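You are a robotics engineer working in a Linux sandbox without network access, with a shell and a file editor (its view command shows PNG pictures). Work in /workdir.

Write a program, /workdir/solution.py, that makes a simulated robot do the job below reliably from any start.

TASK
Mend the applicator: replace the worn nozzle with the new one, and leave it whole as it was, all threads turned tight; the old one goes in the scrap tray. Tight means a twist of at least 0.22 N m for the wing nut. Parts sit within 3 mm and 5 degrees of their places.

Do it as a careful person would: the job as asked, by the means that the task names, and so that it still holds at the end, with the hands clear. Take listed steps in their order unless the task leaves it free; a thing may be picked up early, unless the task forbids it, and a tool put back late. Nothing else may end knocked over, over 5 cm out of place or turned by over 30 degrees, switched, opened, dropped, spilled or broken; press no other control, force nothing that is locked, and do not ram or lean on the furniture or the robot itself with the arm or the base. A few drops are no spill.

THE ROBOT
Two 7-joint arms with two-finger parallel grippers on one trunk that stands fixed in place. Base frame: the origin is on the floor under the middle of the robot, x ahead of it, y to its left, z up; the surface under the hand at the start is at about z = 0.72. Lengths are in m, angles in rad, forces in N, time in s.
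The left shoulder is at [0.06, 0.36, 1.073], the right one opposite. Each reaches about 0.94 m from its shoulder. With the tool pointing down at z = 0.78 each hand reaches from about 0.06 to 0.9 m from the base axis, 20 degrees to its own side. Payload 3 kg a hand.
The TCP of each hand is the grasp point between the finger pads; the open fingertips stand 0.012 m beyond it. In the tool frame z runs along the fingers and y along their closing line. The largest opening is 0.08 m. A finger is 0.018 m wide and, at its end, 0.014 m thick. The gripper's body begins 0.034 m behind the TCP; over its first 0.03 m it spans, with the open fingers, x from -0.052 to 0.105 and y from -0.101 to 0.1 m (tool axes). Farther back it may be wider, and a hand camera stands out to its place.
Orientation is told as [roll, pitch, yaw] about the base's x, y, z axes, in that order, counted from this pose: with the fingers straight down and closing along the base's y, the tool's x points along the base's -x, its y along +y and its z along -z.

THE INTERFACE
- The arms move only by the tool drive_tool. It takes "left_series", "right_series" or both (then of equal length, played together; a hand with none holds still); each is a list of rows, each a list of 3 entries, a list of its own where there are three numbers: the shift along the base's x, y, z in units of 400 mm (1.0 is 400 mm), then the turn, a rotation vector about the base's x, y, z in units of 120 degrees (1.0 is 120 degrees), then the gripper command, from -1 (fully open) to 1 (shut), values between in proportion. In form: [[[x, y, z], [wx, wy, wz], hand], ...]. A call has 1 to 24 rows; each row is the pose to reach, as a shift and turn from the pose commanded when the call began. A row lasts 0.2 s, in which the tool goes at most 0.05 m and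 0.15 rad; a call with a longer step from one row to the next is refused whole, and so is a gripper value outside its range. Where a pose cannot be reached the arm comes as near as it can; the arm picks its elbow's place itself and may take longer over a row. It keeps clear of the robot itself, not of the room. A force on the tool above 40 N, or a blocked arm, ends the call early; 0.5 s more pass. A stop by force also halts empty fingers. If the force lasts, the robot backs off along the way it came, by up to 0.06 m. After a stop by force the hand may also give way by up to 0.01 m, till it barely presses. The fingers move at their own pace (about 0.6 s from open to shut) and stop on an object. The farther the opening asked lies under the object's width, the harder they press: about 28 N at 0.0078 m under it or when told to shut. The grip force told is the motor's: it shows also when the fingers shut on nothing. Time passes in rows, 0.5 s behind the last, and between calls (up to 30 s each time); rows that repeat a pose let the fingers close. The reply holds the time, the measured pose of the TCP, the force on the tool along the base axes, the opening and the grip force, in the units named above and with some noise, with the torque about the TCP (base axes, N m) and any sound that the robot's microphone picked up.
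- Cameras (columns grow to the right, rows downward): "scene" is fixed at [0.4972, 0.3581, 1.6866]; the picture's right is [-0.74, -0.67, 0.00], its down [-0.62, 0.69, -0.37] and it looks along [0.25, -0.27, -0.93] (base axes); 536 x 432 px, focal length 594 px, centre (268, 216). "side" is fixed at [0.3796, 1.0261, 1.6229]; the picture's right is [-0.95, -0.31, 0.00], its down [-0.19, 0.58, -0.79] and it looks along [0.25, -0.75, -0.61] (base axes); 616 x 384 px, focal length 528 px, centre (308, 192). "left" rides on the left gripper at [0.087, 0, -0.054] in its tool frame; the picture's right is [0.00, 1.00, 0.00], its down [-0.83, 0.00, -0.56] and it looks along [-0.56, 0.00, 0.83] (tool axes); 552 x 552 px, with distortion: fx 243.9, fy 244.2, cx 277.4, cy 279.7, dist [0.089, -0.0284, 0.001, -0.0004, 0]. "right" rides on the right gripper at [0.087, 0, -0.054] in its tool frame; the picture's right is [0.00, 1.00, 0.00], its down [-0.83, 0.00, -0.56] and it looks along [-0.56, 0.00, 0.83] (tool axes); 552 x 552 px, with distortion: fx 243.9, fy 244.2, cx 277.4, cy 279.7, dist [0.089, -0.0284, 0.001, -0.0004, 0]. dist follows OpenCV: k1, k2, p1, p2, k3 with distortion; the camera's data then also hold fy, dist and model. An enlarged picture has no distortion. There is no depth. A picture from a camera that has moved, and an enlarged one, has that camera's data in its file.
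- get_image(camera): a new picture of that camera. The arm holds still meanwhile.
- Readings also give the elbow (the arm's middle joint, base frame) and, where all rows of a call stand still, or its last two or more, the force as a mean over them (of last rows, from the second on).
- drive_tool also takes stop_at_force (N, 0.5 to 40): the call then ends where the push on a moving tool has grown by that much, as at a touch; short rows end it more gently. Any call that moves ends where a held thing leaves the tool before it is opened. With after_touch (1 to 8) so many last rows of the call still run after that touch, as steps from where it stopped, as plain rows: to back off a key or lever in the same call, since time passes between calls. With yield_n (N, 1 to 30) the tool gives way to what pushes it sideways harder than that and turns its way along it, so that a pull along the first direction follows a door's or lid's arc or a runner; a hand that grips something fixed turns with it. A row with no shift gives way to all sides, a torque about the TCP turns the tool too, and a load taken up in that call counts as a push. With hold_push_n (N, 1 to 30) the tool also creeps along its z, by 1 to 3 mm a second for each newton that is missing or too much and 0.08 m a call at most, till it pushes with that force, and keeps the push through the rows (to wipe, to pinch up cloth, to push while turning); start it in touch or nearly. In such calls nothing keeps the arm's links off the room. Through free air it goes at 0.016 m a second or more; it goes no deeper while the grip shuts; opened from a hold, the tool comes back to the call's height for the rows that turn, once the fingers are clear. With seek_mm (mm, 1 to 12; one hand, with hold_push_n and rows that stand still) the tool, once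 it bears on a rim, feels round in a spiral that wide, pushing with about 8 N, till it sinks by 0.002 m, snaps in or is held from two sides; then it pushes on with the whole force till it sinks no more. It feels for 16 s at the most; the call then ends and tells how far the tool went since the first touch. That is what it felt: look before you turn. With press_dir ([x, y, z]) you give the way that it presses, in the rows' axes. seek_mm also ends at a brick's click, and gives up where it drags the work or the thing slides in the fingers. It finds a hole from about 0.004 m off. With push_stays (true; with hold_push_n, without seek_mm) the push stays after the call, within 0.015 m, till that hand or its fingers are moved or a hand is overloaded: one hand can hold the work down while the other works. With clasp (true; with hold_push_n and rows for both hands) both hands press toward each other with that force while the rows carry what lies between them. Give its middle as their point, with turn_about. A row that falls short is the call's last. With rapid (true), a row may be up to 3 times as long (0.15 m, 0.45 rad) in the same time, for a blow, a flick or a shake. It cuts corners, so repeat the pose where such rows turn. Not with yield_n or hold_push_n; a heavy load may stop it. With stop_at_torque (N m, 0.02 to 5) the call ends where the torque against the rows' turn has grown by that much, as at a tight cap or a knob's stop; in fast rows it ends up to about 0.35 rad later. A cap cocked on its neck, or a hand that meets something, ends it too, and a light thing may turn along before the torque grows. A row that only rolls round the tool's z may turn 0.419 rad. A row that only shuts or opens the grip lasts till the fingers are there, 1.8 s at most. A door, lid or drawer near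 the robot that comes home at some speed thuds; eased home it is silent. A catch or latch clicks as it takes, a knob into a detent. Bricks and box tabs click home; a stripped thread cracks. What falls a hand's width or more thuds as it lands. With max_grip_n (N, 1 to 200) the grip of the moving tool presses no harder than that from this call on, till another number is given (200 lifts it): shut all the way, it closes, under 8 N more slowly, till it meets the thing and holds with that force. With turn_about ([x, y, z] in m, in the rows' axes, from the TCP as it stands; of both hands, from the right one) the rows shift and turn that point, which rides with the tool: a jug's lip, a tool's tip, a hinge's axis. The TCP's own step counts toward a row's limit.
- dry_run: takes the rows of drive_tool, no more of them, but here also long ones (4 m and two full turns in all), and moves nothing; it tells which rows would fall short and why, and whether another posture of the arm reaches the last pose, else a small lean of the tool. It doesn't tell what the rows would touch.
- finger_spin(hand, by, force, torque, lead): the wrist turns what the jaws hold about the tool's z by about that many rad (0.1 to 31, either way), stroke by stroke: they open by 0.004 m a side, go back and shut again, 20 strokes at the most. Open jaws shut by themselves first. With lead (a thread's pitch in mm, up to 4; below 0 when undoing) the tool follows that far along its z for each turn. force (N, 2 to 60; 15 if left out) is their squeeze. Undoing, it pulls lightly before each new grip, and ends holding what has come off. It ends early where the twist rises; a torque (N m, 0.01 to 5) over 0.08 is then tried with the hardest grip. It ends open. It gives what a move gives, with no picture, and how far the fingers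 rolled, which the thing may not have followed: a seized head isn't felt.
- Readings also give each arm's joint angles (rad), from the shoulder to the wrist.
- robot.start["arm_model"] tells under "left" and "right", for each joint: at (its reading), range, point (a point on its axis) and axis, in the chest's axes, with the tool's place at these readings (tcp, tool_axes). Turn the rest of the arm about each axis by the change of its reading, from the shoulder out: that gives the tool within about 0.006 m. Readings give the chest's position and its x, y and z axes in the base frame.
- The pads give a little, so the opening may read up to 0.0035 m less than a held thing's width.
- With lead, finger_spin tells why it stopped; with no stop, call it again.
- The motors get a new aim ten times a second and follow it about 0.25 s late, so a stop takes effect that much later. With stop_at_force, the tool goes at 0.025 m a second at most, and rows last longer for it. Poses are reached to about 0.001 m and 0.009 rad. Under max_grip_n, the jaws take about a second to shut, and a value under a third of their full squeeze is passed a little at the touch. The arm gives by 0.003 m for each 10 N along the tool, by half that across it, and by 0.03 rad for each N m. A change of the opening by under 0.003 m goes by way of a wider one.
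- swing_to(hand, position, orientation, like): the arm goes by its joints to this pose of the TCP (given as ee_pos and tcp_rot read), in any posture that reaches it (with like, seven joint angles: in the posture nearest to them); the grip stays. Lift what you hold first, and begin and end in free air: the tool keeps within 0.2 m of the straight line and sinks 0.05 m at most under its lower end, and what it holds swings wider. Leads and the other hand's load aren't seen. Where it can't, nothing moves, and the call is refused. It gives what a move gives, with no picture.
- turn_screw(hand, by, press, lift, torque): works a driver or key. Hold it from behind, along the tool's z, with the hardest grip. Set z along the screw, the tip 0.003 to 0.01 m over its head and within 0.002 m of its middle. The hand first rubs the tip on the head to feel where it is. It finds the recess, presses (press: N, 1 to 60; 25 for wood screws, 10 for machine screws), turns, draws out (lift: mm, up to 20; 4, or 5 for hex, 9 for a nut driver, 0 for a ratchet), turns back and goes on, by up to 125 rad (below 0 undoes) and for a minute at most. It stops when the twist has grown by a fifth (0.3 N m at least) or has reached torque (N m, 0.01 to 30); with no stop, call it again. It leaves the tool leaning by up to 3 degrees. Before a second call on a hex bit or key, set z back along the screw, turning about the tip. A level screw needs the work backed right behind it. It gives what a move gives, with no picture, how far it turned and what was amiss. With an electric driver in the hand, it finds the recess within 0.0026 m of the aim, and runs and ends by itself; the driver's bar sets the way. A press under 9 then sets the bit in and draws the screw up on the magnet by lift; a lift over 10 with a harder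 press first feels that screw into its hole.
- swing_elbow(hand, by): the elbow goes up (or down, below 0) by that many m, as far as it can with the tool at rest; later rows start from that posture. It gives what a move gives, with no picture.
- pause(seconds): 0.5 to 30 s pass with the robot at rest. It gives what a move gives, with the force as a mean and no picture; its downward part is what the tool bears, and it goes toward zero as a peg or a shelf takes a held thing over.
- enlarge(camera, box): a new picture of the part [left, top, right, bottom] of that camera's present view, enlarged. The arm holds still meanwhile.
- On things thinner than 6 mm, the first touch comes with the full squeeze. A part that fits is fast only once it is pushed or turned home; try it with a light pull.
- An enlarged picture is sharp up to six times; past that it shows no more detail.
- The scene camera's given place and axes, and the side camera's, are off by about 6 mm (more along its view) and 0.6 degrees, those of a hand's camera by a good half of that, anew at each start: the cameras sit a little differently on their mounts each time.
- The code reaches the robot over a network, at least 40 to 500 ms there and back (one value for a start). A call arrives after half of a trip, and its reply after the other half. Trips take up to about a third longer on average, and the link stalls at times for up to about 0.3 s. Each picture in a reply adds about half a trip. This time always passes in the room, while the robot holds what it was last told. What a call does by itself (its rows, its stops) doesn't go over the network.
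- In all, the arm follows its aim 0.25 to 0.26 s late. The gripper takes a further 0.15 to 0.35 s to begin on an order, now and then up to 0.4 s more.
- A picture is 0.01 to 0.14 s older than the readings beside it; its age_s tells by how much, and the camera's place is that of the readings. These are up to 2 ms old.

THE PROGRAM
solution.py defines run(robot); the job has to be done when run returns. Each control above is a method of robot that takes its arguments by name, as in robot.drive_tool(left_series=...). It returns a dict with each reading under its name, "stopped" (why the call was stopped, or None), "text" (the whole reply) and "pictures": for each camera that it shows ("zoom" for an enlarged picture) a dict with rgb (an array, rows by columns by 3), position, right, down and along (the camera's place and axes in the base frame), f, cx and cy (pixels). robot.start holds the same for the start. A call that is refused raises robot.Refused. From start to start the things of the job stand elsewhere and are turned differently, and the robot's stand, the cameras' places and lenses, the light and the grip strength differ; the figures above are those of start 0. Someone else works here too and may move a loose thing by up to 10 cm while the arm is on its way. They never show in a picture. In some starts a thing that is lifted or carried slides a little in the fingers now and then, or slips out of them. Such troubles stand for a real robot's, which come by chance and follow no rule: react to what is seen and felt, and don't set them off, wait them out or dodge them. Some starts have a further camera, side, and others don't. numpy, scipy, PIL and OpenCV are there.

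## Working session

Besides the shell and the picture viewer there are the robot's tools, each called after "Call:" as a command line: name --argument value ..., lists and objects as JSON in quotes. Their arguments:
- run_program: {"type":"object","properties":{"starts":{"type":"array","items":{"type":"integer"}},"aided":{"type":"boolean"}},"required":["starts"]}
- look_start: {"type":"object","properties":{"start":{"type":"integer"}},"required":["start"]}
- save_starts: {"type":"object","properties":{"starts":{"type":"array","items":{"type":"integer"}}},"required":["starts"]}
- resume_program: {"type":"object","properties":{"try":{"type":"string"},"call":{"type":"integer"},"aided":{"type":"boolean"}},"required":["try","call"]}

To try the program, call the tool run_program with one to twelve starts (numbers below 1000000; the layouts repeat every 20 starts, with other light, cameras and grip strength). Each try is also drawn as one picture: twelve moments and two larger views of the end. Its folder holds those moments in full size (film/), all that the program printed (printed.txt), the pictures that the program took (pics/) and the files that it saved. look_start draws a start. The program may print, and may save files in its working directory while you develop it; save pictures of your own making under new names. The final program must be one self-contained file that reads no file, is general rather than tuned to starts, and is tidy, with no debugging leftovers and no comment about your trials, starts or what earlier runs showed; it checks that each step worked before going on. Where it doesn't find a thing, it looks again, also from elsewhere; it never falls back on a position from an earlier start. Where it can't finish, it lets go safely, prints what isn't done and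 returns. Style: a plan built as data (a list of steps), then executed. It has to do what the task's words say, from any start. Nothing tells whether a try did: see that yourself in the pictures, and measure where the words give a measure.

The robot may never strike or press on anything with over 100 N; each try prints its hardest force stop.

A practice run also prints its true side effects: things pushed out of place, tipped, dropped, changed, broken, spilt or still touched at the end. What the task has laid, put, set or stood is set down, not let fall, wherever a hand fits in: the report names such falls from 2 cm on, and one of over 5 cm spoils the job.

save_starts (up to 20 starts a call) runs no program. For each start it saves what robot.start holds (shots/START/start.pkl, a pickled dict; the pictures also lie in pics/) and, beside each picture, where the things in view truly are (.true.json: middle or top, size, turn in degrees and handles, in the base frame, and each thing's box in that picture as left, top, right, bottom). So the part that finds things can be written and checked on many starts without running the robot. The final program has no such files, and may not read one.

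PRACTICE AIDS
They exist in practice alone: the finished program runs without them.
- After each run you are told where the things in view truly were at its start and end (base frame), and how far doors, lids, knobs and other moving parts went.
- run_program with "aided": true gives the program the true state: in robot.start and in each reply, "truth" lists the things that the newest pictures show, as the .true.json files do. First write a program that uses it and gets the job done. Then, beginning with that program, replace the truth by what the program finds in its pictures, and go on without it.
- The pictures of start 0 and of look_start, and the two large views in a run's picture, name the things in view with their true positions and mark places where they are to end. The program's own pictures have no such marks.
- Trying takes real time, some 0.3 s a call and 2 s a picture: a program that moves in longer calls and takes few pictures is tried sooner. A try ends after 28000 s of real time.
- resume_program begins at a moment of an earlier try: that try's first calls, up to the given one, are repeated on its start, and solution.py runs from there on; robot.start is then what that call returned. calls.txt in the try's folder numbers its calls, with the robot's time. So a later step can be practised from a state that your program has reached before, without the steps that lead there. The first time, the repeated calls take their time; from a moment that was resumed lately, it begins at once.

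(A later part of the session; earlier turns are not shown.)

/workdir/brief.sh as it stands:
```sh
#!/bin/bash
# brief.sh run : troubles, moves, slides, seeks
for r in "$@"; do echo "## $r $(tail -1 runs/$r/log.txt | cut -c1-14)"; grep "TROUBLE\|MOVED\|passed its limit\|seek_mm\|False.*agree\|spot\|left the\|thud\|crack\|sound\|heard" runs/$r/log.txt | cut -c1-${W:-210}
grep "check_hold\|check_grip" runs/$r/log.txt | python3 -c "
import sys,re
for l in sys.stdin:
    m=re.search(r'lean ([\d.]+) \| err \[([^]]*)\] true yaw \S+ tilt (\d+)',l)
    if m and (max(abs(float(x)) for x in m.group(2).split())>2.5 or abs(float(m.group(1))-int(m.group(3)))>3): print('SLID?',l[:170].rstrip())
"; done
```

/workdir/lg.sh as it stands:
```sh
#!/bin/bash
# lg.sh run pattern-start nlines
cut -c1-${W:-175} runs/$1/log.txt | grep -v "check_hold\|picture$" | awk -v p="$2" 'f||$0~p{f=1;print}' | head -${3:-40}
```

Call:
run_program --starts '[8,16,11,1,15,10]' --aided true

```text
start 8: the program ran to its end; ended at 521 s after 242 calls; force stops 2, the hardest at 40 N; side effects: none; picture: runs/015_start8/film.png
truly, at the start (base frame, m): new nozzle middle [0.818, 0.065, 0.75], turned -74.0 degrees; clamp plate middle [0.735, 0.2, 0.794], turned -90.0 degrees; wing nut middle [0.735, 0.256, 0.813], turned -90.0 degrees; wing nut middle [0.735, 0.144, 0.813], turned -90.0 degrees; worn nozzle middle [0.735, 0.2, 0.803], turned -90.0 degrees; scrap top [0.789, -0.122, 0.724], turned -121.0 degrees; green plug middle [0.621, 0.345, 0.727], turned 1.0 degrees; scrap tray middle [0.789, -0.122, 0.735], turned -121.0 degrees; blue plug middle [0.657, 0.405, 0.727], turned 1.0 degrees; red plug middle [0.693, 0.345, 0.727], turned 1.0 degrees
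truly, at the end (base frame, m): new nozzle middle [0.735, 0.2, 0.803], turned 76.0 degrees; clamp plate middle [0.736, 0.2, 0.794], turned -90.0 degrees; wing nut middle [0.735, 0.256, 0.819], turned 89.0 degrees; wing nut middle [0.735, 0.144, 0.819], turned 67.0 degrees; worn nozzle middle [0.769, -0.11, 0.754], turned -45.0 degrees; scrap top [0.789, -0.123, 0.724], turned -121.0 degrees; green plug middle [0.621, 0.345, 0.727], turned 1.0 degrees; blue plug middle [0.657, 0.405, 0.727], turned 1.0 degrees; red plug middle [0.693, 0.345, 0.727], turned 1.0 degrees; white plug middle [0.729, 0.405, 0.727], turned 1.0 degrees
start the right nut on its stud: a move was stopped (stopped in row 2 (left hand): the force on the tool passed its limit at 40 N (the readings are from after the stop); the commanded pose is now the measured one)
withdraw the hand: a move was stopped (stopped in row 2 (left hand): the force on the tool passed its limit at 40 N (the readings are from after the stop); the commanded pose is now the measured one)

start 16: the program ran to its end; ended at 564 s after 232 calls; force stops 2, the hardest at 49 N; side effects: none; picture: runs/015_start16/film.png
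truly, at the start (base frame, m): new nozzle middle [0.792, -0.027, 0.75], turned -123.0 degrees; clamp plate middle [0.735, 0.2, 0.794], turned -90.0 degrees; wing nut middle [0.735, 0.256, 0.813], turned -90.0 degrees; wing nut middle [0.735, 0.144, 0.813], turned -90.0 degrees; worn nozzle middle [0.735, 0.2, 0.803], turned -90.0 degrees; scrap top [0.64, -0.127, 0.724], turned -78.0 degrees; green plug middle [0.621, 0.345, 0.727], turned 1.0 degrees; blue plug middle [0.657, 0.405, 0.727], turned 1.0 degrees; red plug middle [0.693, 0.345, 0.727], turned 1.0 degrees; white plug middle [0.729, 0.405, 0.727], turned 1.0 degrees
truly, at the end (base frame, m): new nozzle middle [0.735, 0.2, 0.803], turned -158.0 degrees; clamp plate middle [0.735, 0.2, 0.794], turned -90.0 degrees; wing nut middle [0.735, 0.256, 0.819], turned 87.0 degrees; wing nut middle [0.735, 0.144, 0.819], turned 77.0 degrees; worn nozzle middle [0.641, -0.128, 0.754], turned -90.0 degrees; scrap top [0.64, -0.127, 0.724], turned -78.0 degrees; green plug middle [0.621, 0.345, 0.727], turned 1.0 degrees; blue plug middle [0.657, 0.405, 0.727], turned 1.0 degrees; red plug middle [0.693, 0.345, 0.727], turned 1.0 degrees; white plug middle [0.729, 0.405, 0.727], turned 1.0 degrees
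start the right nut on its stud: a move was stopped (stopped in row 2 (left hand): the force on the tool passed its limit at 43 N (the readings are from after the stop); the commanded pose is now the measured one)
withdraw the hand: a move was stopped (stopped in row 2 (left hand): the force on the tool passed its limit at 49 N (the readings are from after the stop); the commanded pose is now the measured one)

start 11: the program ran to its end; ended at 423 s after 177 calls; force stops 1, the hardest at 40 N; side effects: none; picture: runs/015_start11/film.png
truly, at the start (base frame, m): new nozzle middle [0.821, 0.103, 0.75], turned -131.0 degrees; clamp plate middle [0.735, 0.15, 0.794], turned -90.0 degrees; wing nut middle [0.735, 0.206, 0.813], turned -90.0 degrees; wing nut middle [0.735, 0.094, 0.813], turned -90.0 degrees; worn nozzle middle [0.735, 0.15, 0.803], turned -90.0 degrees; scrap top [0.663, 0.023, 0.724], turned 62.0 degrees; scrap tray middle [0.663, 0.023, 0.735], turned 62.0 degrees; green plug middle [0.621, 0.295, 0.727], turned 1.0 degrees; blue plug middle [0.657, 0.355, 0.727], turned 1.0 degrees; red plug middle [0.693, 0.295, 0.727], turned 1.0 degrees; white plug middle [0.729, 0.355, 0.727], turned 1.0 degrees
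truly, at the end (base frame, m): new nozzle middle [0.752, 0.191, 0.814], turned 60.0 degrees; clamp plate middle [0.661, -0.13, 0.726], turned 0.0 degrees; wing nut middle [0.62, 0.21, 0.733], turned -22.0 degrees; wing nut middle [0.6, 0.149, 0.733], turned -22.0 degrees; worn nozzle middle [0.662, 0.022, 0.754], turned -45.0 degrees; scrap top [0.663, 0.023, 0.724], turned 62.0 degrees; green plug middle [0.621, 0.295, 0.727], turned 1.0 degrees; blue plug middle [0.657, 0.355, 0.727], turned 1.0 degrees; red plug middle [0.693, 0.295, 0.727], turned 1.0 degrees; white plug middle [0.729, 0.355, 0.727], turned 1.0 degrees; scrap tray middle [0.663, 0.023, 0.735], turned 62.0 degrees
fit the new nozzle: a move was stopped (the hand fell short of its aim)
fit the new nozzle: a move was stopped (the hand fell short of its aim)
fit the new nozzle: a move was stopped (stopped in row 3 (left hand): the force on the tool passed its limit at 40 N (the readings are from after the stop); the commanded pose is now the measured one)
fit the new nozzle: a move was stopped (the hand fell short of its aim)
NOT DONE: fit the new nozzle; fit the clamp plate; start the left nut on its stud; start the right nut on its stud

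start 1: the program ran to its end; ended at 397 s after 170 calls; force stops 0; side effects: none; picture: runs/015_start1/film.png
truly, at the start (base frame, m): new nozzle middle [0.671, 0.253, 0.75], turned 94.0 degrees; clamp plate middle [0.735, 0.25, 0.794], turned -90.0 degrees; wing nut middle [0.735, 0.306, 0.813], turned -90.0 degrees; wing nut middle [0.735, 0.194, 0.813], turned -90.0 degrees; worn nozzle middle [0.735, 0.25, 0.803], turned -90.0 degrees; scrap top [0.718, -0.011, 0.724], turned -116.0 degrees; green plug middle [0.621, 0.395, 0.727], turned 1.0 degrees; scrap tray middle [0.718, -0.011, 0.735], turned -116.0 degrees; blue plug middle [0.657, 0.455, 0.727], turned 1.0 degrees; red plug middle [0.693, 0.395, 0.727], turned 1.0 degrees; white plug middle [0.729, 0.455, 0.727], turned 1.0 degrees
truly, at the end (base frame, m): new nozzle middle [0.671, 0.253, 0.75], turned 94.0 degrees; clamp plate middle [0.601, 0.119, 0.726], turned -90.0 degrees; wing nut middle [0.6, 0.31, 0.733], turned -22.0 degrees; wing nut middle [0.6, -0.09, 0.733], turned -67.0 degrees; worn nozzle middle [0.828, 0.169, 0.739], turned -39.0 degrees; scrap top [0.718, -0.011, 0.724], turned -116.0 degrees; green plug middle [0.621, 0.395, 0.727], turned 1.0 degrees; red plug middle [0.693, 0.395, 0.727], turned 1.0 degrees; blue plug middle [0.657, 0.455, 0.727], turned 1.0 degrees; white plug middle [0.729, 0.455, 0.727], turned 1.0 degrees
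put the worn nozzle in the scrap tray: a move was stopped (stopped in row 12 (left hand): the held thing left the tool; the commanded pose is now the measured one)
put the worn nozzle in the scrap tray: the fingers did not close on the worn nozzle as they should
put the worn nozzle in the scrap tray: the fingers did not close on the worn nozzle as they should
put the worn nozzle in the scrap tray: the fingers did not close on the worn nozzle as they should
NOT DONE: put the worn nozzle in the scrap tray; fit the new nozzle; fit the clamp plate; start the left nut on its stud; start the right nut on its stud

start 15: the program ran to its end; ended at 485 s after 234 calls; force stops 2, the hardest at 40 N; side effects: none; picture: runs/015_start15/film.png
truly, at the start (base frame, m): new nozzle middle [0.668, 0.155, 0.75], turned 8.0 degrees; clamp plate middle [0.735, 0.15, 0.794], turned -90.0 degrees; wing nut middle [0.735, 0.206, 0.813], turned -90.0 degrees; wing nut middle [0.735, 0.094, 0.813], turned -90.0 degrees; worn nozzle middle [0.735, 0.15, 0.803], turned -90.0 degrees; scrap top [0.677, -0.003, 0.724], turned 116.0 degrees; scrap tray middle [0.677, -0.003, 0.735], turned 116.0 degrees; green plug middle [0.621, 0.295, 0.727], turned 1.0 degrees; blue plug middle [0.657, 0.355, 0.727], turned 1.0 degrees; applicator leaflet middle [0.932, 0.032, 0.853], turned -80.0 degrees; red plug middle [0.693, 0.295, 0.727], turned 1.0 degrees; white plug middle [0.729, 0.355, 0.727], turned 1.0 degrees
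truly, at the end (base frame, m): new nozzle middle [0.735, 0.151, 0.803], turned -34.0 degrees; clamp plate middle [0.736, 0.151, 0.794], turned -90.0 degrees; wing nut middle [0.735, 0.206, 0.819], turned 81.0 degrees; wing nut middle [0.735, 0.094, 0.819], turned 71.0 degrees; worn nozzle middle [0.678, -0.006, 0.754], turned -105.0 degrees; scrap top [0.677, -0.003, 0.724], turned 116.0 degrees; green plug middle [0.621, 0.295, 0.727], turned 1.0 degrees; blue plug middle [0.657, 0.355, 0.727], turned 1.0 degrees; red plug middle [0.693, 0.295, 0.727], turned 1.0 degrees; white plug middle [0.729, 0.355, 0.727], turned 1.0 degrees
start the right nut on its stud: a move was stopped (stopped in row 2 (left hand): the force on the tool passed its limit at 40 N (the readings are from after the stop); the commanded pose is now the measured one)
withdraw the hand: a move was stopped (stopped in row 2 (left hand): the force on the tool passed its limit at 40 N (the readings are from after the stop); the commanded pose is now the measured one)

start 10: the program ran to its end; ended at 568 s after 241 calls; force stops 2, the hardest at 40 N; side effects: none; picture: runs/015_start10/film.png
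truly, at the start (base frame, m): new nozzle middle [0.77, 0.322, 0.75], turned -6.0 degrees; clamp plate middle [0.735, 0.2, 0.794], turned -90.0 degrees; wing nut middle [0.735, 0.256, 0.813], turned -90.0 degrees; wing nut middle [0.735, 0.144, 0.813], turned -90.0 degrees; worn nozzle middle [0.735, 0.2, 0.803], turned -90.0 degrees; scrap top [0.752, -0.095, 0.724], turned -83.0 degrees; green plug middle [0.621, 0.345, 0.727], turned 1.0 degrees; blue plug middle [0.657, 0.405, 0.727], turned 1.0 degrees
truly, at the end (base frame, m): new nozzle middle [0.735, 0.2, 0.803], turned -75.0 degrees; clamp plate middle [0.736, 0.2, 0.794], turned -90.0 degrees; wing nut middle [0.735, 0.256, 0.819], turned 86.0 degrees; wing nut middle [0.735, 0.144, 0.819], turned 70.0 degrees; worn nozzle middle [0.742, -0.089, 0.754], turned -91.0 degrees; scrap top [0.752, -0.095, 0.724], turned -83.0 degrees; green plug middle [0.621, 0.345, 0.727], turned 1.0 degrees; blue plug middle [0.657, 0.405, 0.727], turned 1.0 degrees; red plug middle [0.693, 0.345, 0.727], turned 1.0 degrees; white plug middle [0.729, 0.405, 0.727], turned 1.0 degrees
fit the clamp plate: the hand met something on its way down
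start the right nut on its stud: a move was stopped (stopped in row 2 (left hand): the force on the tool passed its limit at 40 N (the readings are from after the stop); the commanded pose is now the measured one)
withdraw the hand: a move was stopped (stopped in row 2 (left hand): the force on the tool passed its limit at 40 N (the readings are from after the stop); the commanded pose is now the measured one)
```

```bash
cd /workdir; W=190 ./brief.sh 015_start{8,16,11,1,15,10} | grep -v "spot True\|passed its limit"; W=200 ./lg.sh 015_start11 "fit the new" 26; W=200 ./lg.sh 015_start1 "put the worn" 26
```

```text
## 015_start8 [242 521s]   d
[174 381s] MOVED clamp plate [0.62  0.079 0.726] -> [0.584 0.033 0.726] -87.0 0
[175 381s] confirm False clamp plate at [0.6213 0.0797 0.7263] yaw -89.9 lean 0.0 | err [40.3 50.7  0.3] true yaw -87.0 tilt 0 agree 0.01  
[176 383s] MOVED clamp plate [0.584 0.033 0.726] -> [0.564 0.008 0.726] -87.0 0
[189 420s]   drive 3 {'hold_push_n': 6, 'seek_mm': 5} [0.7362, 0.2002, 0.8038] [-0.005, 0.007, -1.573] F [-11.3, 3.0, 6.0] T 0.54 w 0.0518 ['the left tool went since the first touch: [0.0001
[204 446s]   drive 3 {'hold_push_n': 6, 'seek_mm': 5} [0.7353, 0.2585, 0.8269] [0.002, 0.002, 1.522] F [-0.7, 0.1, 0.1] T 0.01 w 0.0175 ['the left tool went since the first touch: [0.0003, 0
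[229 494s]   drive 3 {'hold_push_n': 6, 'seek_mm': 5} [0.7349, 0.1434, 0.8272] [0.0, 0.002, 1.175] F [0.6, -0.9, 0.4] T -0.04 w 0.0174 ['the left tool went since the first touch: [-0.0001, 0
## 015_start16 [232 564s]   d
SLID? [163 418s] check_hold  new nozzle at [ 0.7817 -0.0211  0.7812] yaw 4.2 lean 0.1 | err [-10.3   4.9   0.2] true yaw -123.0 tilt 0
SLID? [164 421s] check_hold  new nozzle at [0.7347 0.1997 0.8204] yaw -30.2 lean 0.0 | err [-5.3  9.7  0.4] true yaw -158.0 tilt 0
## 015_start11 [177 423s]   d
[174 418s]   drive 15  [0.7445, 0.1999, 0.8601] [0.0, 0.133, -0.317] F [-0.2, 1.3, 0.6] T 0.05 w 0.0001 ['stopped in row 8 (left hand): the held thing left the tool; the commanded pose is no
SLID? [126 322s] check_hold  right nut at [0.5999 0.1495 0.7366] yaw 0.2 lean 0.2 | err [-0.1  0.5  3.6] true yaw -22.0 tilt 0
SLID? [164 393s] check_hold  new nozzle at [0.8199 0.1029 0.7805] yaw -3.4 lean 0.1 | err [-0.1 -0.1 29.5] true yaw -128.0 tilt 0
## 015_start1 [170 397s]   d
[149 353s]   drive 12  [0.7214, -0.0166, 0.8054] [0.003, 0.009, -1.046] F [-0.4, 0.0, -0.7] T 0.0 w 0.0 ['stopped in row 12 (left hand): the held thing left the tool; the commanded pose is n
[155 367s] take TROUBLE the fingers did not close on the worn nozzle as they should
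[161 378s] take TROUBLE the fingers did not close on the worn nozzle as they should
[167 390s] take TROUBLE the fingers did not close on the worn nozzle as they should
## 015_start15 [234 485s]   d
[183 395s]   drive 3 {'hold_push_n': 6, 'seek_mm': 5} [0.7358, 0.1508, 0.8075] [0.0, -0.007, -1.571] F [0.6, -0.3, -1.0] T 0.0 w 0.0513 ['the left tool went since the first touch: [0.0009, -
[221 459s]   drive 3 {'hold_push_n': 6, 'seek_mm': 5} [0.7354, 0.0959, 0.826] [0.001, -0.001, 1.252] F [0.7, 0.0, 0.4] T 0.0 w 0.0171 ['the left tool went since the first touch: [0.0012, 0.0
SLID? [179 385s] check_hold  clamp plate at [0.7346 0.1518 0.849 ] yaw -90.2 lean 0.2 | err [0.6 0.8 5. ] true yaw -90.0 tilt 0
## 015_start10 [241 568s]   d
[168 422s]   drive 3 {'hold_push_n': 6, 'seek_mm': 5} [0.734, 0.2001, 0.8077] [0.01, -0.037, -0.773] F [-0.8, 1.7, -0.1] T 0.01 w 0.0309 ['the left tool went since the first touch: [-0.0009,
[175 434s] MOVED clamp plate [0.62  0.08  0.726] -> [0.559 0.097 0.726] -91.0 0
[175 434s] take TROUBLE the hand met something on its way down
[179 439s] confirm False clamp plate at [0.6206 0.0803 0.7262] yaw -90.0 lean 0.0 | err [ 63.6 -16.7   0.2] true yaw -93.0 tilt 0 agree 0.00  
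SLID? [165 414s] check_grip  new nozzle at [0.7367 0.1997 0.8195] yaw -74.8 lean 3.4 | err [ 0.7 -0.3 -0.5] true yaw -74.0 tilt 0  inhand [ -1.   -0.  -34.4]
[156 375s] ===== fit the new nozzle
[157 380s]   drive 16  [0.7411, 0.0631, 0.8372] [-0.002, 0.065, -1.746] F [0.3, -0.4, 0.4] T -0.01 w 0.0487 
[158 384s]   drive 16  [0.8215, 0.1034, 0.8087] [-0.002, 0.131, 2.801] F [-0.6, -0.1, 0.0] T -0.01 w 0.0492 
[159 384s] confirm True new nozzle at [0.82   0.103  0.7504] yaw -3.4 lean 0.0 | err [-1.  -0.   0.4] true yaw -131.0 tilt 0 agree 0.98  
[160 385s]   drive 1  [0.8207, 0.1033, 0.809] [-0.002, 0.133, 2.801] F [-0.2, -1.1, -0.5] T -0.01 w 0.0492 
[161 389s]   drive 12 {'stop_at_force': 5} [0.8198, 0.1033, 0.7536] [0.0, 0.131, 2.801] F [-0.5, -0.8, -1.3] T 0.0 w 0.0492 
[162 391s]   drive 1  [0.82, 0.1034, 0.754] [-0.002, 0.131, 2.801] F [-0.2, -0.4, -0.3] T -0.02 w 0.0314 
[164 393s]   drive 7 {'stop_at_force': 12} [0.8191, 0.1032, 0.7841] [-0.002, 0.131, 2.801] F [0.4, 0.4, -0.1] T -0.02 w 0.0248 
[164 393s] take  new nozzle at [0.8199 0.1029 0.7805] yaw -3.4 lean 0.1 | err [-0.1 -0.1 29.5] true yaw -128.0 tilt 0  inhand [  3.6   0.  -33.9] 
[165 397s]   drive 13  [0.7754, 0.1266, 0.8513] [0.004, 0.13, -2.08] F [-0.9, -0.1, -0.5] T -0.04 w 0.0232 
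[166 400s]   drive 12  [0.7399, 0.1431, 0.843] [0.016, 0.114, -0.808] F [0.9, -7.6, 27.2] T -0.06 w 0.0242 
[167 402s]   drive 9 {'stop_at_force': 15} [0.736, 0.1487, 0.8634] [0.002, 0.131, -0.801] F [0.3, 0.1, -0.9] T 0.03 w 0.0233 
[167 402s] take  new nozzle at [0.8199 0.1029 0.7805] yaw -3.4 lean 0.1 | err [ 85.9 -49.1 -47.5] true yaw 28.0 tilt 6  inhand [  3.6   0.  -33.9] 
[168 404s]   drive 4  [0.7388, 0.1423, 0.8424] [0.011, 0.115, -0.818] F [-1.5, -6.6, 28.4] T -0.06 w 0.0243 
[169 407s]   drive 9 {'stop_at_force': 15} [0.7351, 0.1481, 0.8638] [0.004, 0.133, -0.81] F [0.0, 0.6, -0.7] T 0.02 w 0.0235 
[169 407s] take  new nozzle at [0.8199 0.1029 0.7805] yaw -3.4 lean 0.1 | err [ 86.9 -49.1 -48.5] true yaw 30.0 tilt 7  inhand [  3.6   0.  -33.9] 
[170 408s]   drive 4  [0.737, 0.1474, 0.8463] [0.002, 0.129, -0.81] F [0.6, -0.4, 4.0] T 0.01 w 0.0235 ['stopped in row 3 (left hand): the force on the tool passed its limit at 40 N (the readings are 
[171 411s]   drive 9 {'stop_at_force': 15} [0.737, 0.1472, 0.8836] [0.0, 0.129, -0.81] F [1.1, -0.7, 0.1] T 0.01 w 0.0232 
[171 411s] take  new nozzle at [0.8199 0.1029 0.7805] yaw -3.4 lean 0.1 | err [ 86.9 -48.1 -68.5] true yaw 32.0 tilt 9  inhand [  3.6   0.  -33.9] 
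[172 413s]   drive 5  [0.7423, 0.142, 0.8433] [0.01, 0.111, -0.811] F [5.8, -7.7, 33.6] T 0.03 w 0.0234 
[172 413s] ===== let go
[173 415s]   drive 9 {'stop_at_force': 15} [0.735, 0.1502, 0.8616] [-0.002, 0.133, -0.81] F [0.2, -0.3, -0.6] T -0.01 w 0.0234 
[173 415s] ===== put down what is held
[174 418s]   drive 15  [0.7445, 0.1999, 0.8601] [0.0, 0.133, -0.317] F [-0.2, 1.3, 0.6] T 0.05 w 0.0001 ['stopped in row 8 (left hand): the held thing left the tool; the commanded pose is now the meas
[175 419s]   drive 18 {'stop_at_force': 4} [0.7441, 0.1985, 0.8572] [-0.003, 0.133, -0.319] F [0.6, 0.1, 0.9] T 0.0 w 0.0001 ["stopped in row 3 (left hand): the force on the tool changed by as much as
[176 420s]   drive 1  [0.7441, 0.1985, 0.8572] [-0.003, 0.133, -0.319] F [-0.2, 0.4, 0.7] T -0.03 w 0.017 
[143 338s] ===== put the worn nozzle in the scrap tray
[144 342s]   drive 12  [0.7327, 0.2498, 0.8645] [-0.003, 0.0, -0.789] F [0.7, 0.4, -0.3] T -0.04 w 0.0494 
[145 343s]   drive 1  [0.7341, 0.2484, 0.8639] [-0.003, 0.0, -0.789] F [0.7, -0.2, -0.7] T -0.01 w 0.0494 
[146 346s]   drive 12 {'stop_at_force': 5} [0.7349, 0.2483, 0.8063] [-0.002, 0.0, -0.791] F [0.3, -0.5, -0.4] T 0.02 w 0.0494 
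[147 348s]   drive 1  [0.735, 0.2486, 0.8062] [-0.003, 0.0, -0.789] F [0.2, -0.1, 0.3] T 0.02 w 0.0314 
[148 350s]   drive 7 {'stop_at_force': 12} [0.7355, 0.2481, 0.8361] [-0.003, 0.0, -0.791] F [0.0, -0.1, -0.9] T 0.03 w 0.0314 
[148 350s] take  worn nozzle at [0.7355 0.2481 0.8337] yaw -90.3 lean 0.2 | err [ 0.5 -0.9 -0.3] true yaw -90.0 tilt 0  inhand [ -0.   -0.  -32.9] 
[149 353s]   drive 12  [0.7214, -0.0166, 0.8054] [0.003, 0.009, -1.046] F [-0.4, 0.0, -0.7] T 0.0 w 0.0 ['stopped in row 12 (left hand): the held thing left the tool; the commanded pose is now the mea
[150 354s]   drive 1  [0.7215, -0.0166, 0.8065] [0.003, 0.007, -1.046] F [-0.2, 0.0, -0.3] T -0.02 w 0.0339 
[151 357s]   drive 9 {'stop_at_force': 15} [0.7213, -0.016, 0.8454] [0.003, 0.007, -1.046] F [-0.7, 0.0, 0.8] T -0.01 w 0.0339 
[152 362s]   drive 19  [0.7354, 0.2468, 0.8918] [0.0, 0.002, 0.78] F [1.7, -0.5, 0.6] T 0.01 w 0.0495 
[153 363s]   drive 1  [0.7353, 0.2478, 0.8918] [0.0, 0.0, 0.78] F [-0.2, 0.1, 0.4] T -0.02 w 0.0495 
[154 366s]   drive 11 {'stop_at_force': 5} [0.7362, 0.2477, 0.8373] [0.0, 0.0, 0.78] F [-0.3, -0.1, -0.6] T -0.02 w 0.0495 
[155 367s]   drive 1  [0.7361, 0.2477, 0.8368] [0.0, 0.0, 0.78] F [0.0, 0.3, 0.4] T -0.02 w 0.0 
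[155 367s] take TROUBLE the fingers did not close on the worn nozzle as they should
[156 368s]   drive 1  [0.7361, 0.2478, 0.8368] [0.0, 0.0, 0.78] F [0.1, 0.7, -0.2] T 0.02 w 0.0341 
[157 371s]   drive 9 {'stop_at_force': 15} [0.736, 0.2487, 0.8783] [0.0, 0.0, 0.78] F [-0.2, -0.2, -0.2] T 0.02 w 0.0341 
[158 373s]   drive 4  [0.7352, 0.2487, 0.8938] [0.0, 0.002, 0.78] F [-0.3, -0.2, 0.5] T 0.01 w 0.0501 
[159 374s]   drive 1  [0.7353, 0.2487, 0.8938] [0.0, 0.0, 0.78] F [-0.2, 0.0, 0.7] T 0.06 w 0.0501 
[160 377s]   drive 12 {'stop_at_force': 5} [0.736, 0.2485, 0.8364] [0.0, 0.0, 0.78] F [-0.4, 0.3, 0.1] T -0.01 w 0.0501 
[161 378s]   drive 1  [0.7361, 0.2485, 0.8364] [0.0, 0.0, 0.78] F [0.2, 0.4, -0.6] T 0.0 w 0.0001 
[161 378s] take TROUBLE the fingers did not close on the worn nozzle as they should
[162 380s]   drive 1  [0.7361, 0.2485, 0.8364] [0.0, 0.0, 0.78] F [0.0, -0.9, 0.2] T 0.0 w 0.0339 
[163 382s]   drive 9 {'stop_at_force': 15} [0.7361, 0.2476, 0.8779] [0.0, 0.0, 0.78] F [-0.3, -0.3, 1.0] T 0.02 w 0.0339 
[164 384s]   drive 4  [0.7354, 0.2479, 0.8924] [0.005, 0.007, 0.78] F [-0.5, -1.1, 0.1] T 0.0 w 0.0499 
[165 385s]   drive 1  [0.7355, 0.2479, 0.8924] [0.005, 0.007, 0.78] F [0.0, 0.0, -0.4] T 0.0 w 0.0499 
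```

```bash
cd /workdir && W=200 ./lg.sh 015_start10 "fit the clamp" 32; grep "seek\|push" runs/015_start*/log.txt | cut -c1-260
```

```text
[171 425s] ===== fit the clamp plate
[172 429s]   drive 11  [0.6204, 0.0813, 0.7897] [0.004, 0.007, -1.574] F [-0.1, -0.8, 0.9] T 0.0 w 0.0701 
[173 429s] confirm True clamp plate at [0.6206 0.0803 0.7262] yaw -90.0 lean 0.0 | err [0.6 0.3 0.2] true yaw -90.0 tilt 0 agree 0.94  
[174 430s]   drive 1  [0.6208, 0.08, 0.7899] [0.003, 0.005, -1.572] F [0.1, 0.0, -0.7] T -0.01 w 0.0701 
[175 434s] MOVED clamp plate [0.62  0.08  0.726] -> [0.559 0.097 0.726] -91.0 0
[175 434s]   drive 11 {'stop_at_force': 5} [0.621, 0.08, 0.7442] [0.002, 0.005, -1.574] F [0.2, -0.7, -0.4] T -0.03 w 0.0701 ["stopped in row 11 (left hand): the force on the tool changed by as much a
[175 434s] take TROUBLE the hand met something on its way down
[176 435s]   drive 1  [0.621, 0.08, 0.7443] [0.002, 0.005, -1.574] F [-0.7, -0.1, 0.6] T 0.02 w 0.0798 
[177 438s]   drive 9 {'stop_at_force': 15} [0.621, 0.0802, 0.784] [0.004, 0.005, -1.574] F [0.4, 0.5, 0.8] T -0.05 w 0.0798 
[178 439s]   drive 4  [0.6205, 0.0803, 0.7904] [0.005, -0.002, -1.565] F [0.7, 0.0, -0.3] T -0.01 w 0.0698 
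[179 439s] confirm False clamp plate at [0.6206 0.0803 0.7262] yaw -90.0 lean 0.0 | err [ 63.6 -16.7   0.2] true yaw -93.0 tilt 0 agree 0.00  
[179 439s] spot True clamp plate at [0.557  0.0968 0.7262] yaw 87.3 lean 0.0 | err [-0.  -0.2  0.2] true yaw -93.0 tilt 0 score 0.94  
[180 442s]   drive 6  [0.5572, 0.0973, 0.7901] [-0.004, 0.002, -1.614] F [0.1, 0.4, 0.4] T 0.0 w 0.0698 
[181 442s] confirm True clamp plate at [0.5574 0.0968 0.7262] yaw 87.3 lean 0.0 | err [ 0.4 -0.2  0.2] true yaw -93.0 tilt 0 agree 0.95  
[182 444s]   drive 1  [0.5572, 0.0972, 0.7901] [-0.004, 0.002, -1.614] F [0.6, 0.5, 0.7] T 0.02 w 0.0698 
[183 447s]   drive 11 {'stop_at_force': 5} [0.5573, 0.0972, 0.7357] [-0.004, 0.002, -1.614] F [-0.2, -0.5, 0.0] T 0.01 w 0.0698 
[184 449s]   drive 1  [0.5572, 0.0975, 0.7354] [-0.002, -0.003, -1.614] F [-0.3, 1.1, 1.1] T -0.08 w 0.0518 
[186 452s]   drive 7 {'stop_at_force': 12} [0.5573, 0.0966, 0.7648] [-0.002, -0.003, -1.614] F [-0.3, 0.4, -2.4] T 0.01 w 0.0518 
[186 452s] take  clamp plate at [0.5573 0.0961 0.7556] yaw 87.5 lean 0.2 | err [ 0.3  0.1 -0.4] true yaw -93.0 tilt 0  inhand [  0.5  -0.  -15.2] 
[187 455s]   drive 11  [0.7355, 0.2004, 0.8572] [0.006, 0.002, -1.571] F [0.7, -0.8, -2.1] T 0.01 w 0.0518 
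[188 455s] check_grip  clamp plate at [0.7356 0.1999 0.848 ] yaw 90.0 lean 0.4 | err [-0.4 -0.1 -0. ] true yaw -90.0 tilt 1  inhand [  0.5  -0.  -15.2] 
[189 457s]   drive 2  [0.7357, 0.2004, 0.8545] [0.006, 0.002, -1.571] F [0.7, -1.0, -1.6] T 0.05 w 0.0518 
[190 460s]   drive 14 {'stop_at_force': 4} [0.7354, 0.2006, 0.8268] [0.006, 0.002, -1.571] F [-0.5, 0.4, -1.9] T 0.02 w 0.0518 
[191 464s]   drive 14 {'stop_at_force': 4} [0.7354, 0.2, 0.8034] [0.004, 0.002, -1.571] F [0.4, 0.3, -2.0] T 0.03 w 0.0518 ["stopped in row 14 (left hand): the force on the tool changed by as much as 
[192 466s]   drive 1  [0.7356, 0.1999, 0.8037] [0.006, 0.002, -1.571] F [1.2, 0.1, -0.2] T -0.02 w 0.0686 
[192 466s] release  clamp plate at [0.7354 0.1995 0.7942] yaw 90.0 lean 0.3 | err [-0.6 -0.5  0.2] true yaw -90.0 tilt 0   
[193 467s]   drive 4  [0.7355, 0.1999, 0.8588] [0.0, 0.0, -1.573] F [-0.6, 0.4, 0.4] T -0.02 w 0.0686 
[194 467s] confirm True clamp plate at [0.736  0.1994 0.7942] yaw 89.9 lean 0.0 | err [-0.  -0.6  0.2] true yaw -90.0 tilt 0 agree 0.99  
[194 467s] ===== start the left nut on its stud
[195 472s]   drive 14  [0.6204, 0.2602, 0.7944] [-0.002, -0.007, -0.368] F [0.1, 0.3, -0.9] T -0.01 w 0.0348 
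[196 472s] confirm True left nut at [0.6201 0.2594 0.733 ] yaw -21.7 lean 0.0 | err [ 0.1 -0.6 -0. ] true yaw -22.0 tilt 0 agree 0.86  
[197 473s]   drive 1  [0.6206, 0.2595, 0.7938] [-0.007, 0.002, -0.379] F [0.1, 0.0, -0.3] T 0.02 w 0.0348 
runs/015_start10/log.txt:[168 422s]   drive 3 {'hold_push_n': 6, 'seek_mm': 5} [0.734, 0.2001, 0.8077] [0.01, -0.037, -0.773] F [-0.8, 1.7, -0.1] T 0.01 w 0.0309 ['the left tool went since the first touch: [-0.0009, -0.0002, -0.0065]', 'stopped in row 3 (left 
runs/015_start15/log.txt:[183 395s]   drive 3 {'hold_push_n': 6, 'seek_mm': 5} [0.7358, 0.1508, 0.8075] [0.0, -0.007, -1.571] F [0.6, -0.3, -1.0] T 0.0 w 0.0513 ['the left tool went since the first touch: [0.0009, -0.0011, -0.026]', 'stopped in row 3 (left han
runs/015_start15/log.txt:[221 459s]   drive 3 {'hold_push_n': 6, 'seek_mm': 5} [0.7354, 0.0959, 0.826] [0.001, -0.001, 1.252] F [0.7, 0.0, 0.4] T 0.0 w 0.0171 ['the left tool went since the first touch: [0.0012, 0.0014, -0.0064]', 'stopped in row 3 (left hand)
runs/015_start8/log.txt:[189 420s]   drive 3 {'hold_push_n': 6, 'seek_mm': 5} [0.7362, 0.2002, 0.8038] [-0.005, 0.007, -1.573] F [-11.3, 3.0, 6.0] T 0.54 w 0.0518 ['the left tool went since the first touch: [0.0001, -0.0007, -0.0001]']
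runs/015_start8/log.txt:[204 446s]   drive 3 {'hold_push_n': 6, 'seek_mm': 5} [0.7353, 0.2585, 0.8269] [0.002, 0.002, 1.522] F [-0.7, 0.1, 0.1] T 0.01 w 0.0175 ['the left tool went since the first touch: [0.0003, 0.002, -0.0064]', 'stopped in row 3 (left hand)
runs/015_start8/log.txt:[229 494s]   drive 3 {'hold_push_n': 6, 'seek_mm': 5} [0.7349, 0.1434, 0.8272] [0.0, 0.002, 1.175] F [0.6, -0.9, 0.4] T -0.04 w 0.0174 ['the left tool went since the first touch: [-0.0001, 0.0, -0.0001]', 'stopped in row 3 (left hand): 
```

```bash
cd /workdir && W=190 ./lg.sh 015_start16 "fit the new" 22; W=190 ./lg.sh 015_start8 "^.18[3-9]" 14; W=190 ./lg.sh 015_start15 "^.17[6-9]" 14; grep "^.12[2-8] " runs/015_start11/log.txt | cut -c1-190;  grep "^.22[4-9] \|^.23[01]" runs/015_start8/log.txt | cut -c1-190
```

```text
[156 403s] ===== fit the new nozzle
[157 407s]   drive 10  [0.7927, -0.0254, 0.809] [0.0, -0.391, -0.471] F [-0.4, 0.8, -0.5] T -0.01 w 0.0492 
[158 407s] confirm True new nozzle at [ 0.7906 -0.0253  0.7507] yaw 3.9 lean 0.0 | err [-1.4  1.7  0.7] true yaw -123.0 tilt 0 agree 0.96  
[159 409s]   drive 1  [0.7907, -0.0256, 0.8093] [0.0, -0.391, -0.471] F [0.2, -0.2, -0.2] T 0.02 w 0.0492 
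[160 412s]   drive 12 {'stop_at_force': 5} [0.791, -0.0249, 0.7543] [0.0, -0.391, -0.471] F [0.0, -0.5, 0.7] T -0.03 w 0.0492 
[161 414s]   drive 1  [0.7909, -0.0247, 0.754] [0.0, -0.391, -0.471] F [0.1, -0.7, 0.9] T 0.01 w 0.031 
[163 418s]   drive 7 {'stop_at_force': 12} [0.7904, -0.0256, 0.7845] [0.0, -0.391, -0.471] F [0.0, -0.2, 0.0] T 0.02 w 0.031 
[163 418s] take  new nozzle at [ 0.7817 -0.0211  0.7812] yaw 4.2 lean 0.1 | err [-10.3   4.9   0.2] true yaw -123.0 tilt 0  inhand [-22.    0.1 -27.5] 
[164 421s]   drive 11  [0.7394, 0.191, 0.8237] [0.0, -0.393, -1.072] F [-0.6, -0.3, -1.0] T -0.02 w 0.031 
[165 421s] check_grip  new nozzle at [0.7396 0.1895 0.8204] yaw -30.1 lean 2.6 | err [-0.4  0.5  0.4] true yaw -158.0 tilt 0  inhand [-11.9   0.1 -31.4] 
[166 423s]   drive 2  [0.7337, 0.2021, 0.8206] [0.003, -0.436, -1.072] F [-0.1, 0.3, -0.4] T 0.0 w 0.031 
[167 426s]   drive 10 {'stop_at_force': 4} [0.7343, 0.2025, 0.808] [0.003, -0.436, -1.072] F [1.0, -0.3, -0.1] T -0.01 w 0.031 ["stopped in row 9 (left hand): the force on the tool changed b
[168 428s]   drive 1  [0.7343, 0.2025, 0.8081] [0.003, -0.436, -1.072] F [0.1, 1.0, -0.5] T 0.03 w 0.0478 
[168 428s] release  new nozzle at [0.7356 0.2003 0.805 ] yaw -30.1 lean 0.2 | err [0.6 0.3 2. ] true yaw -158.0 tilt 0   
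[169 429s]   drive 4  [0.7338, 0.2022, 0.8626] [0.004, -0.435, -1.072] F [0.6, 0.7, -0.5] T 0.0 w 0.0478 
[170 429s] confirm True new nozzle at [0.7341 0.2021 0.8037] yaw -28.2 lean 0.0 | err [-0.9  2.1  0.7] true yaw -158.0 tilt 0 agree 0.97  
[170 429s] ===== fit the clamp plate
[171 435s]   drive 16  [0.6505, 0.0627, 0.7902] [0.002, -0.005, 0.0] F [0.4, 0.1, 1.1] T 0.01 w 0.0698 
[172 435s] confirm True clamp plate at [0.651  0.0611 0.7262] yaw -0.1 lean 0.0 | err [-0.   0.1  0.2] true yaw 0.0 tilt 0 agree 0.95  
[173 437s]   drive 1  [0.6507, 0.0612, 0.7904] [0.002, -0.005, 0.0] F [0.5, -0.2, 0.7] T -0.02 w 0.0698 
[174 440s]   drive 11 {'stop_at_force': 5} [0.6511, 0.0614, 0.736] [0.002, -0.004, 0.0] F [-0.8, -0.5, 0.4] T -0.03 w 0.0698 
[175 442s]   drive 1  [0.6508, 0.0613, 0.736] [-0.007, 0.001, 0.0] F [-0.9, 0.3, 2.7] T -0.06 w 0.0517 
[184 393s]   drive 7 {'stop_at_force': 12} [0.5655, 0.0083, 0.7656] [-0.002, 0.003, -1.518] F [0.0, 0.3, -2.9] T -0.01 w 0.0517 
[184 393s] take  clamp plate at [0.5655 0.0079 0.7561] yaw 93.0 lean 0.2 | err [ 0.5 -0.1  0.1] true yaw -87.0 tilt 0  inhand [  0.4   0.  -15.5] 
[185 396s]   drive 13  [0.7364, 0.1993, 0.8569] [0.0, 0.002, -1.571] F [0.3, -0.1, -2.7] T 0.02 w 0.0517 
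[186 396s] check_grip  clamp plate at [0.7367 0.1994 0.8479] yaw 90.0 lean 0.2 | err [0.7 0.4 0.9] true yaw -90.0 tilt 0  inhand [  1.    0.  -15.6] 
[187 397s]   drive 2  [0.7365, 0.2004, 0.8542] [0.0, 0.002, -1.571] F [-0.4, 0.4, -0.9] T -0.01 w 0.0517 
[188 401s]   drive 14 {'stop_at_force': 4} [0.7363, 0.201, 0.8295] [0.0, 0.002, -1.571] F [0.8, 0.1, -1.6] T 0.01 w 0.0517 ["stopped in row 14 (left hand): the force on the tool changed by a
[189 420s]   drive 3 {'hold_push_n': 6, 'seek_mm': 5} [0.7362, 0.2002, 0.8038] [-0.005, 0.007, -1.573] F [-11.3, 3.0, 6.0] T 0.54 w 0.0518 ['the left tool went since the first touch: [0.0001
[190 423s]   drive 1  [0.7359, 0.2001, 0.804] [-0.005, 0.007, -1.573] F [0.2, -0.1, -0.6] T -0.03 w 0.0685 
[190 423s] release  clamp plate at [0.7362 0.1993 0.7942] yaw 89.9 lean 0.3 | err [ 0.2 -0.7  0.2] true yaw -90.0 tilt 0   
[191 424s]   drive 4  [0.7389, 0.2003, 0.857] [-0.005, 0.007, -1.59] F [0.3, 0.0, -0.4] T 0.0 w 0.0685 
[192 424s] confirm True clamp plate at [0.7367 0.2001 0.7943] yaw 89.9 lean 0.0 | err [0.7 0.1 0.3] true yaw -90.0 tilt 0 agree 0.99  
[192 424s] ===== start the left nut on its stud
[193 428s]   drive 17  [0.6213, 0.2602, 0.7944] [0.0, 0.001, 0.016] F [0.3, 0.0, -0.2] T -0.02 w 0.0344 
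[194 428s] confirm True left nut at [0.6203 0.2605 0.733 ] yaw 0.8 lean 0.0 | err [1.3 0.5 0. ] true yaw 1.0 tilt 0 agree 0.83  
[176 379s]   drive 1  [0.6408, -0.16, 0.7347] [0.004, 0.003, 0.004] F [0.6, -0.2, 0.2] T -0.01 w 0.0517 
[178 381s]   drive 7 {'stop_at_force': 12} [0.6408, -0.1599, 0.7654] [0.004, 0.003, 0.004] F [-0.3, -0.3, -2.5] T 0.04 w 0.0517 
[178 381s] take  clamp plate at [ 0.6405 -0.1599  0.757 ] yaw 0.2 lean 0.3 | err [-0.5  0.1  0. ] true yaw 0.0 tilt 0  inhand [ -0.3   0.  -14.4] 
[179 385s]   drive 17  [0.7346, 0.1515, 0.8574] [0.0, -0.004, -1.574] F [-0.3, 0.0, -2.0] T 0.0 w 0.0513 
[180 385s] check_grip  clamp plate at [0.7337 0.1503 0.8445] yaw -90.2 lean 0.6 | err [-1.3 -0.7  0.5] true yaw -90.0 tilt 0  inhand [  1.5   0.  -18.6] 
[181 387s]   drive 2  [0.7345, 0.1526, 0.858] [-0.002, -0.013, -1.574] F [-0.4, 0.0, -2.7] T 0.01 w 0.0513 
[182 390s]   drive 14 {'stop_at_force': 4} [0.7348, 0.1522, 0.8343] [-0.002, -0.013, -1.574] F [0.7, -0.8, -1.8] T 0.01 w 0.0513 ["stopped in row 14 (left hand): the force on the tool change
[183 395s]   drive 3 {'hold_push_n': 6, 'seek_mm': 5} [0.7358, 0.1508, 0.8075] [0.0, -0.007, -1.571] F [0.6, -0.3, -1.0] T 0.0 w 0.0513 ['the left tool went since the first touch: [0.0009, -
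[184 396s]   drive 1  [0.7359, 0.1508, 0.8077] [0.0, -0.007, -1.571] F [0.0, -0.1, -0.6] T -0.03 w 0.0686 
[184 396s] release  clamp plate at [0.7358 0.1491 0.795 ] yaw -90.0 lean 0.4 | err [-0.2 -1.9  1. ] true yaw -90.0 tilt 0   
[185 397s]   drive 4  [0.7362, 0.1513, 0.8615] [0.0, -0.007, -1.571] F [0.4, 0.4, -0.4] T 0.04 w 0.0686 
[186 397s] confirm True clamp plate at [0.7357 0.1506 0.7943] yaw -89.9 lean 0.0 | err [-0.3 -0.4  0.3] true yaw -90.0 tilt 0 agree 0.99  
[186 397s] ===== start the left nut on its stud
[187 402s]   drive 16  [0.5985, 0.2214, 0.7946] [0.003, -0.002, -0.019] F [0.0, -0.2, 0.4] T 0.01 w 0.0354 
[122 314s]   drive 5 {'stop_at_force': 7} [0.7352, 0.0941, 0.8447] [-0.004, 0.0, 1.325] F [0.7, -0.1, 0.7] T 0.02 w 0.0163 
[122 314s] check_hold  right nut at [0.7352 0.0941 0.8385] yaw 75.9 lean 0.2 | err [0.2 0.1 0.5] true yaw 53.0 tilt 0   
[122 314s] ===== put the right nut aside
[122 314s] take  right nut at [0.7352 0.0941 0.8385] yaw 75.9 lean 0.2 | err [0.2 0.1 0.5] true yaw 53.0 tilt 0  inhand [  0.   0. -19.] 
[123 318s]   drive 15  [0.5999, 0.1495, 0.7628] [-0.002, -0.002, 0.004] F [0.3, -0.7, 0.8] T 0.01 w 0.0163 
[123 318s] check_hold  right nut at [0.5999 0.1495 0.7566] yaw 0.2 lean 0.2 | err [-0.1 -0.5  0.6] true yaw -22.0 tilt 0   
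[124 318s] picture
[124 318s] check_grip  right nut at [0.5999 0.1495 0.7566] yaw 0.2 lean 0.2 | err [-0.1 -0.5  0.6] true yaw -22.0 tilt 0  inhand [  0.   0. -19.] 
[125 319s]   drive 1  [0.6, 0.1492, 0.7535] [-0.002, -0.002, 0.002] F [1.4, -0.6, 0.2] T 0.03 w 0.0163 
[126 322s]   drive 14 {'stop_at_force': 4} [0.5999, 0.1495, 0.7428] [-0.002, -0.002, 0.004] F [0.2, 0.1, -0.2] T 0.02 w 0.016 ["stopped in row 8 (left hand): the force on the tool changed by
[126 322s] check_hold  right nut at [0.5999 0.1495 0.7366] yaw 0.2 lean 0.2 | err [-0.1  0.5  3.6] true yaw -22.0 tilt 0   
[127 323s]   drive 1  [0.5999, 0.1494, 0.7428] [-0.002, -0.002, 0.004] F [0.3, 0.0, -0.5] T -0.01 w 0.033 
[127 323s] release  right nut at [0.5999 0.1495 0.7366] yaw 0.2 lean 0.2 | err [-0.1  0.5  3.6] true yaw -22.0 tilt 0   
[128 324s]   drive 4  [0.5993, 0.1502, 0.7975] [-0.002, -0.002, 0.002] F [-0.5, 0.6, 0.2] T -0.04 w 0.033 
[224 481s]   drive 15  [0.7179, 0.0703, 0.8125] [-0.002, 0.002, -0.332] F [-0.4, 0.9, -1.0] T 0.04 w 0.0174 
[225 484s]   drive 14  [0.7348, 0.1425, 0.8417] [-0.002, 0.0, 1.173] F [0.9, 0.0, 0.0] T 0.0 w 0.0174 
[225 484s] check_hold  right nut at [0.735  0.1429 0.8352] yaw 67.2 lean 0.1 | err [-0.  -0.1  0.2] true yaw 67.0 tilt 0   
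[226 484s] picture
[226 484s] check_grip  right nut at [0.735  0.1429 0.8352] yaw 67.2 lean 0.1 | err [-0.  -0.1  0.2] true yaw 67.0 tilt 0  inhand [  0.5  -0.  -19.3] 
[227 486s]   drive 2  [0.7348, 0.1425, 0.8395] [-0.002, 0.0, 1.182] F [0.1, -0.3, -0.1] T 0.0 w 0.0174 
[228 487s]   drive 8 {'stop_at_force': 4} [0.7351, 0.1427, 0.8325] [-0.002, 0.0, 1.182] F [-0.2, -0.8, -0.8] T 0.0 w 0.0174 ["stopped in row 5 (left hand): the force on the tool changed by a
[228 487s] check_hold  right nut at [0.7353 0.1431 0.826 ] yaw 67.7 lean 0.1 | err [ 0.3  0.1 -0. ] true yaw 68.0 tilt 0   
[229 494s]   drive 3 {'hold_push_n': 6, 'seek_mm': 5} [0.7349, 0.1434, 0.8272] [0.0, 0.002, 1.175] F [0.6, -0.9, 0.4] T -0.04 w 0.0174 ['the left tool went since the first touch: [-0.0001, 0
[229 494s] check_hold  right nut at [0.7351 0.1438 0.8207] yaw 67.3 lean 0.1 | err [ 0.1 -0.2  0.7] true yaw 68.0 tilt 0   
[230 496s]   drive 1  [0.7349, 0.1434, 0.8271] [0.0, 0.001, 1.176] F [0.7, 0.4, 0.2] T -0.04 w 0.0344 
[230 496s] release  right nut at [0.7351 0.1438 0.8207] yaw 67.3 lean 0.1 | err [ 0.1 -0.2  0.7] true yaw 68.0 tilt 0   
[231 498s]   drive 6  [0.7353, 0.1441, 0.8269] [0.004, 0.0, 1.169] F [-2.5, 1.3, 0.4] T 0.0 w 0.0171 
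```

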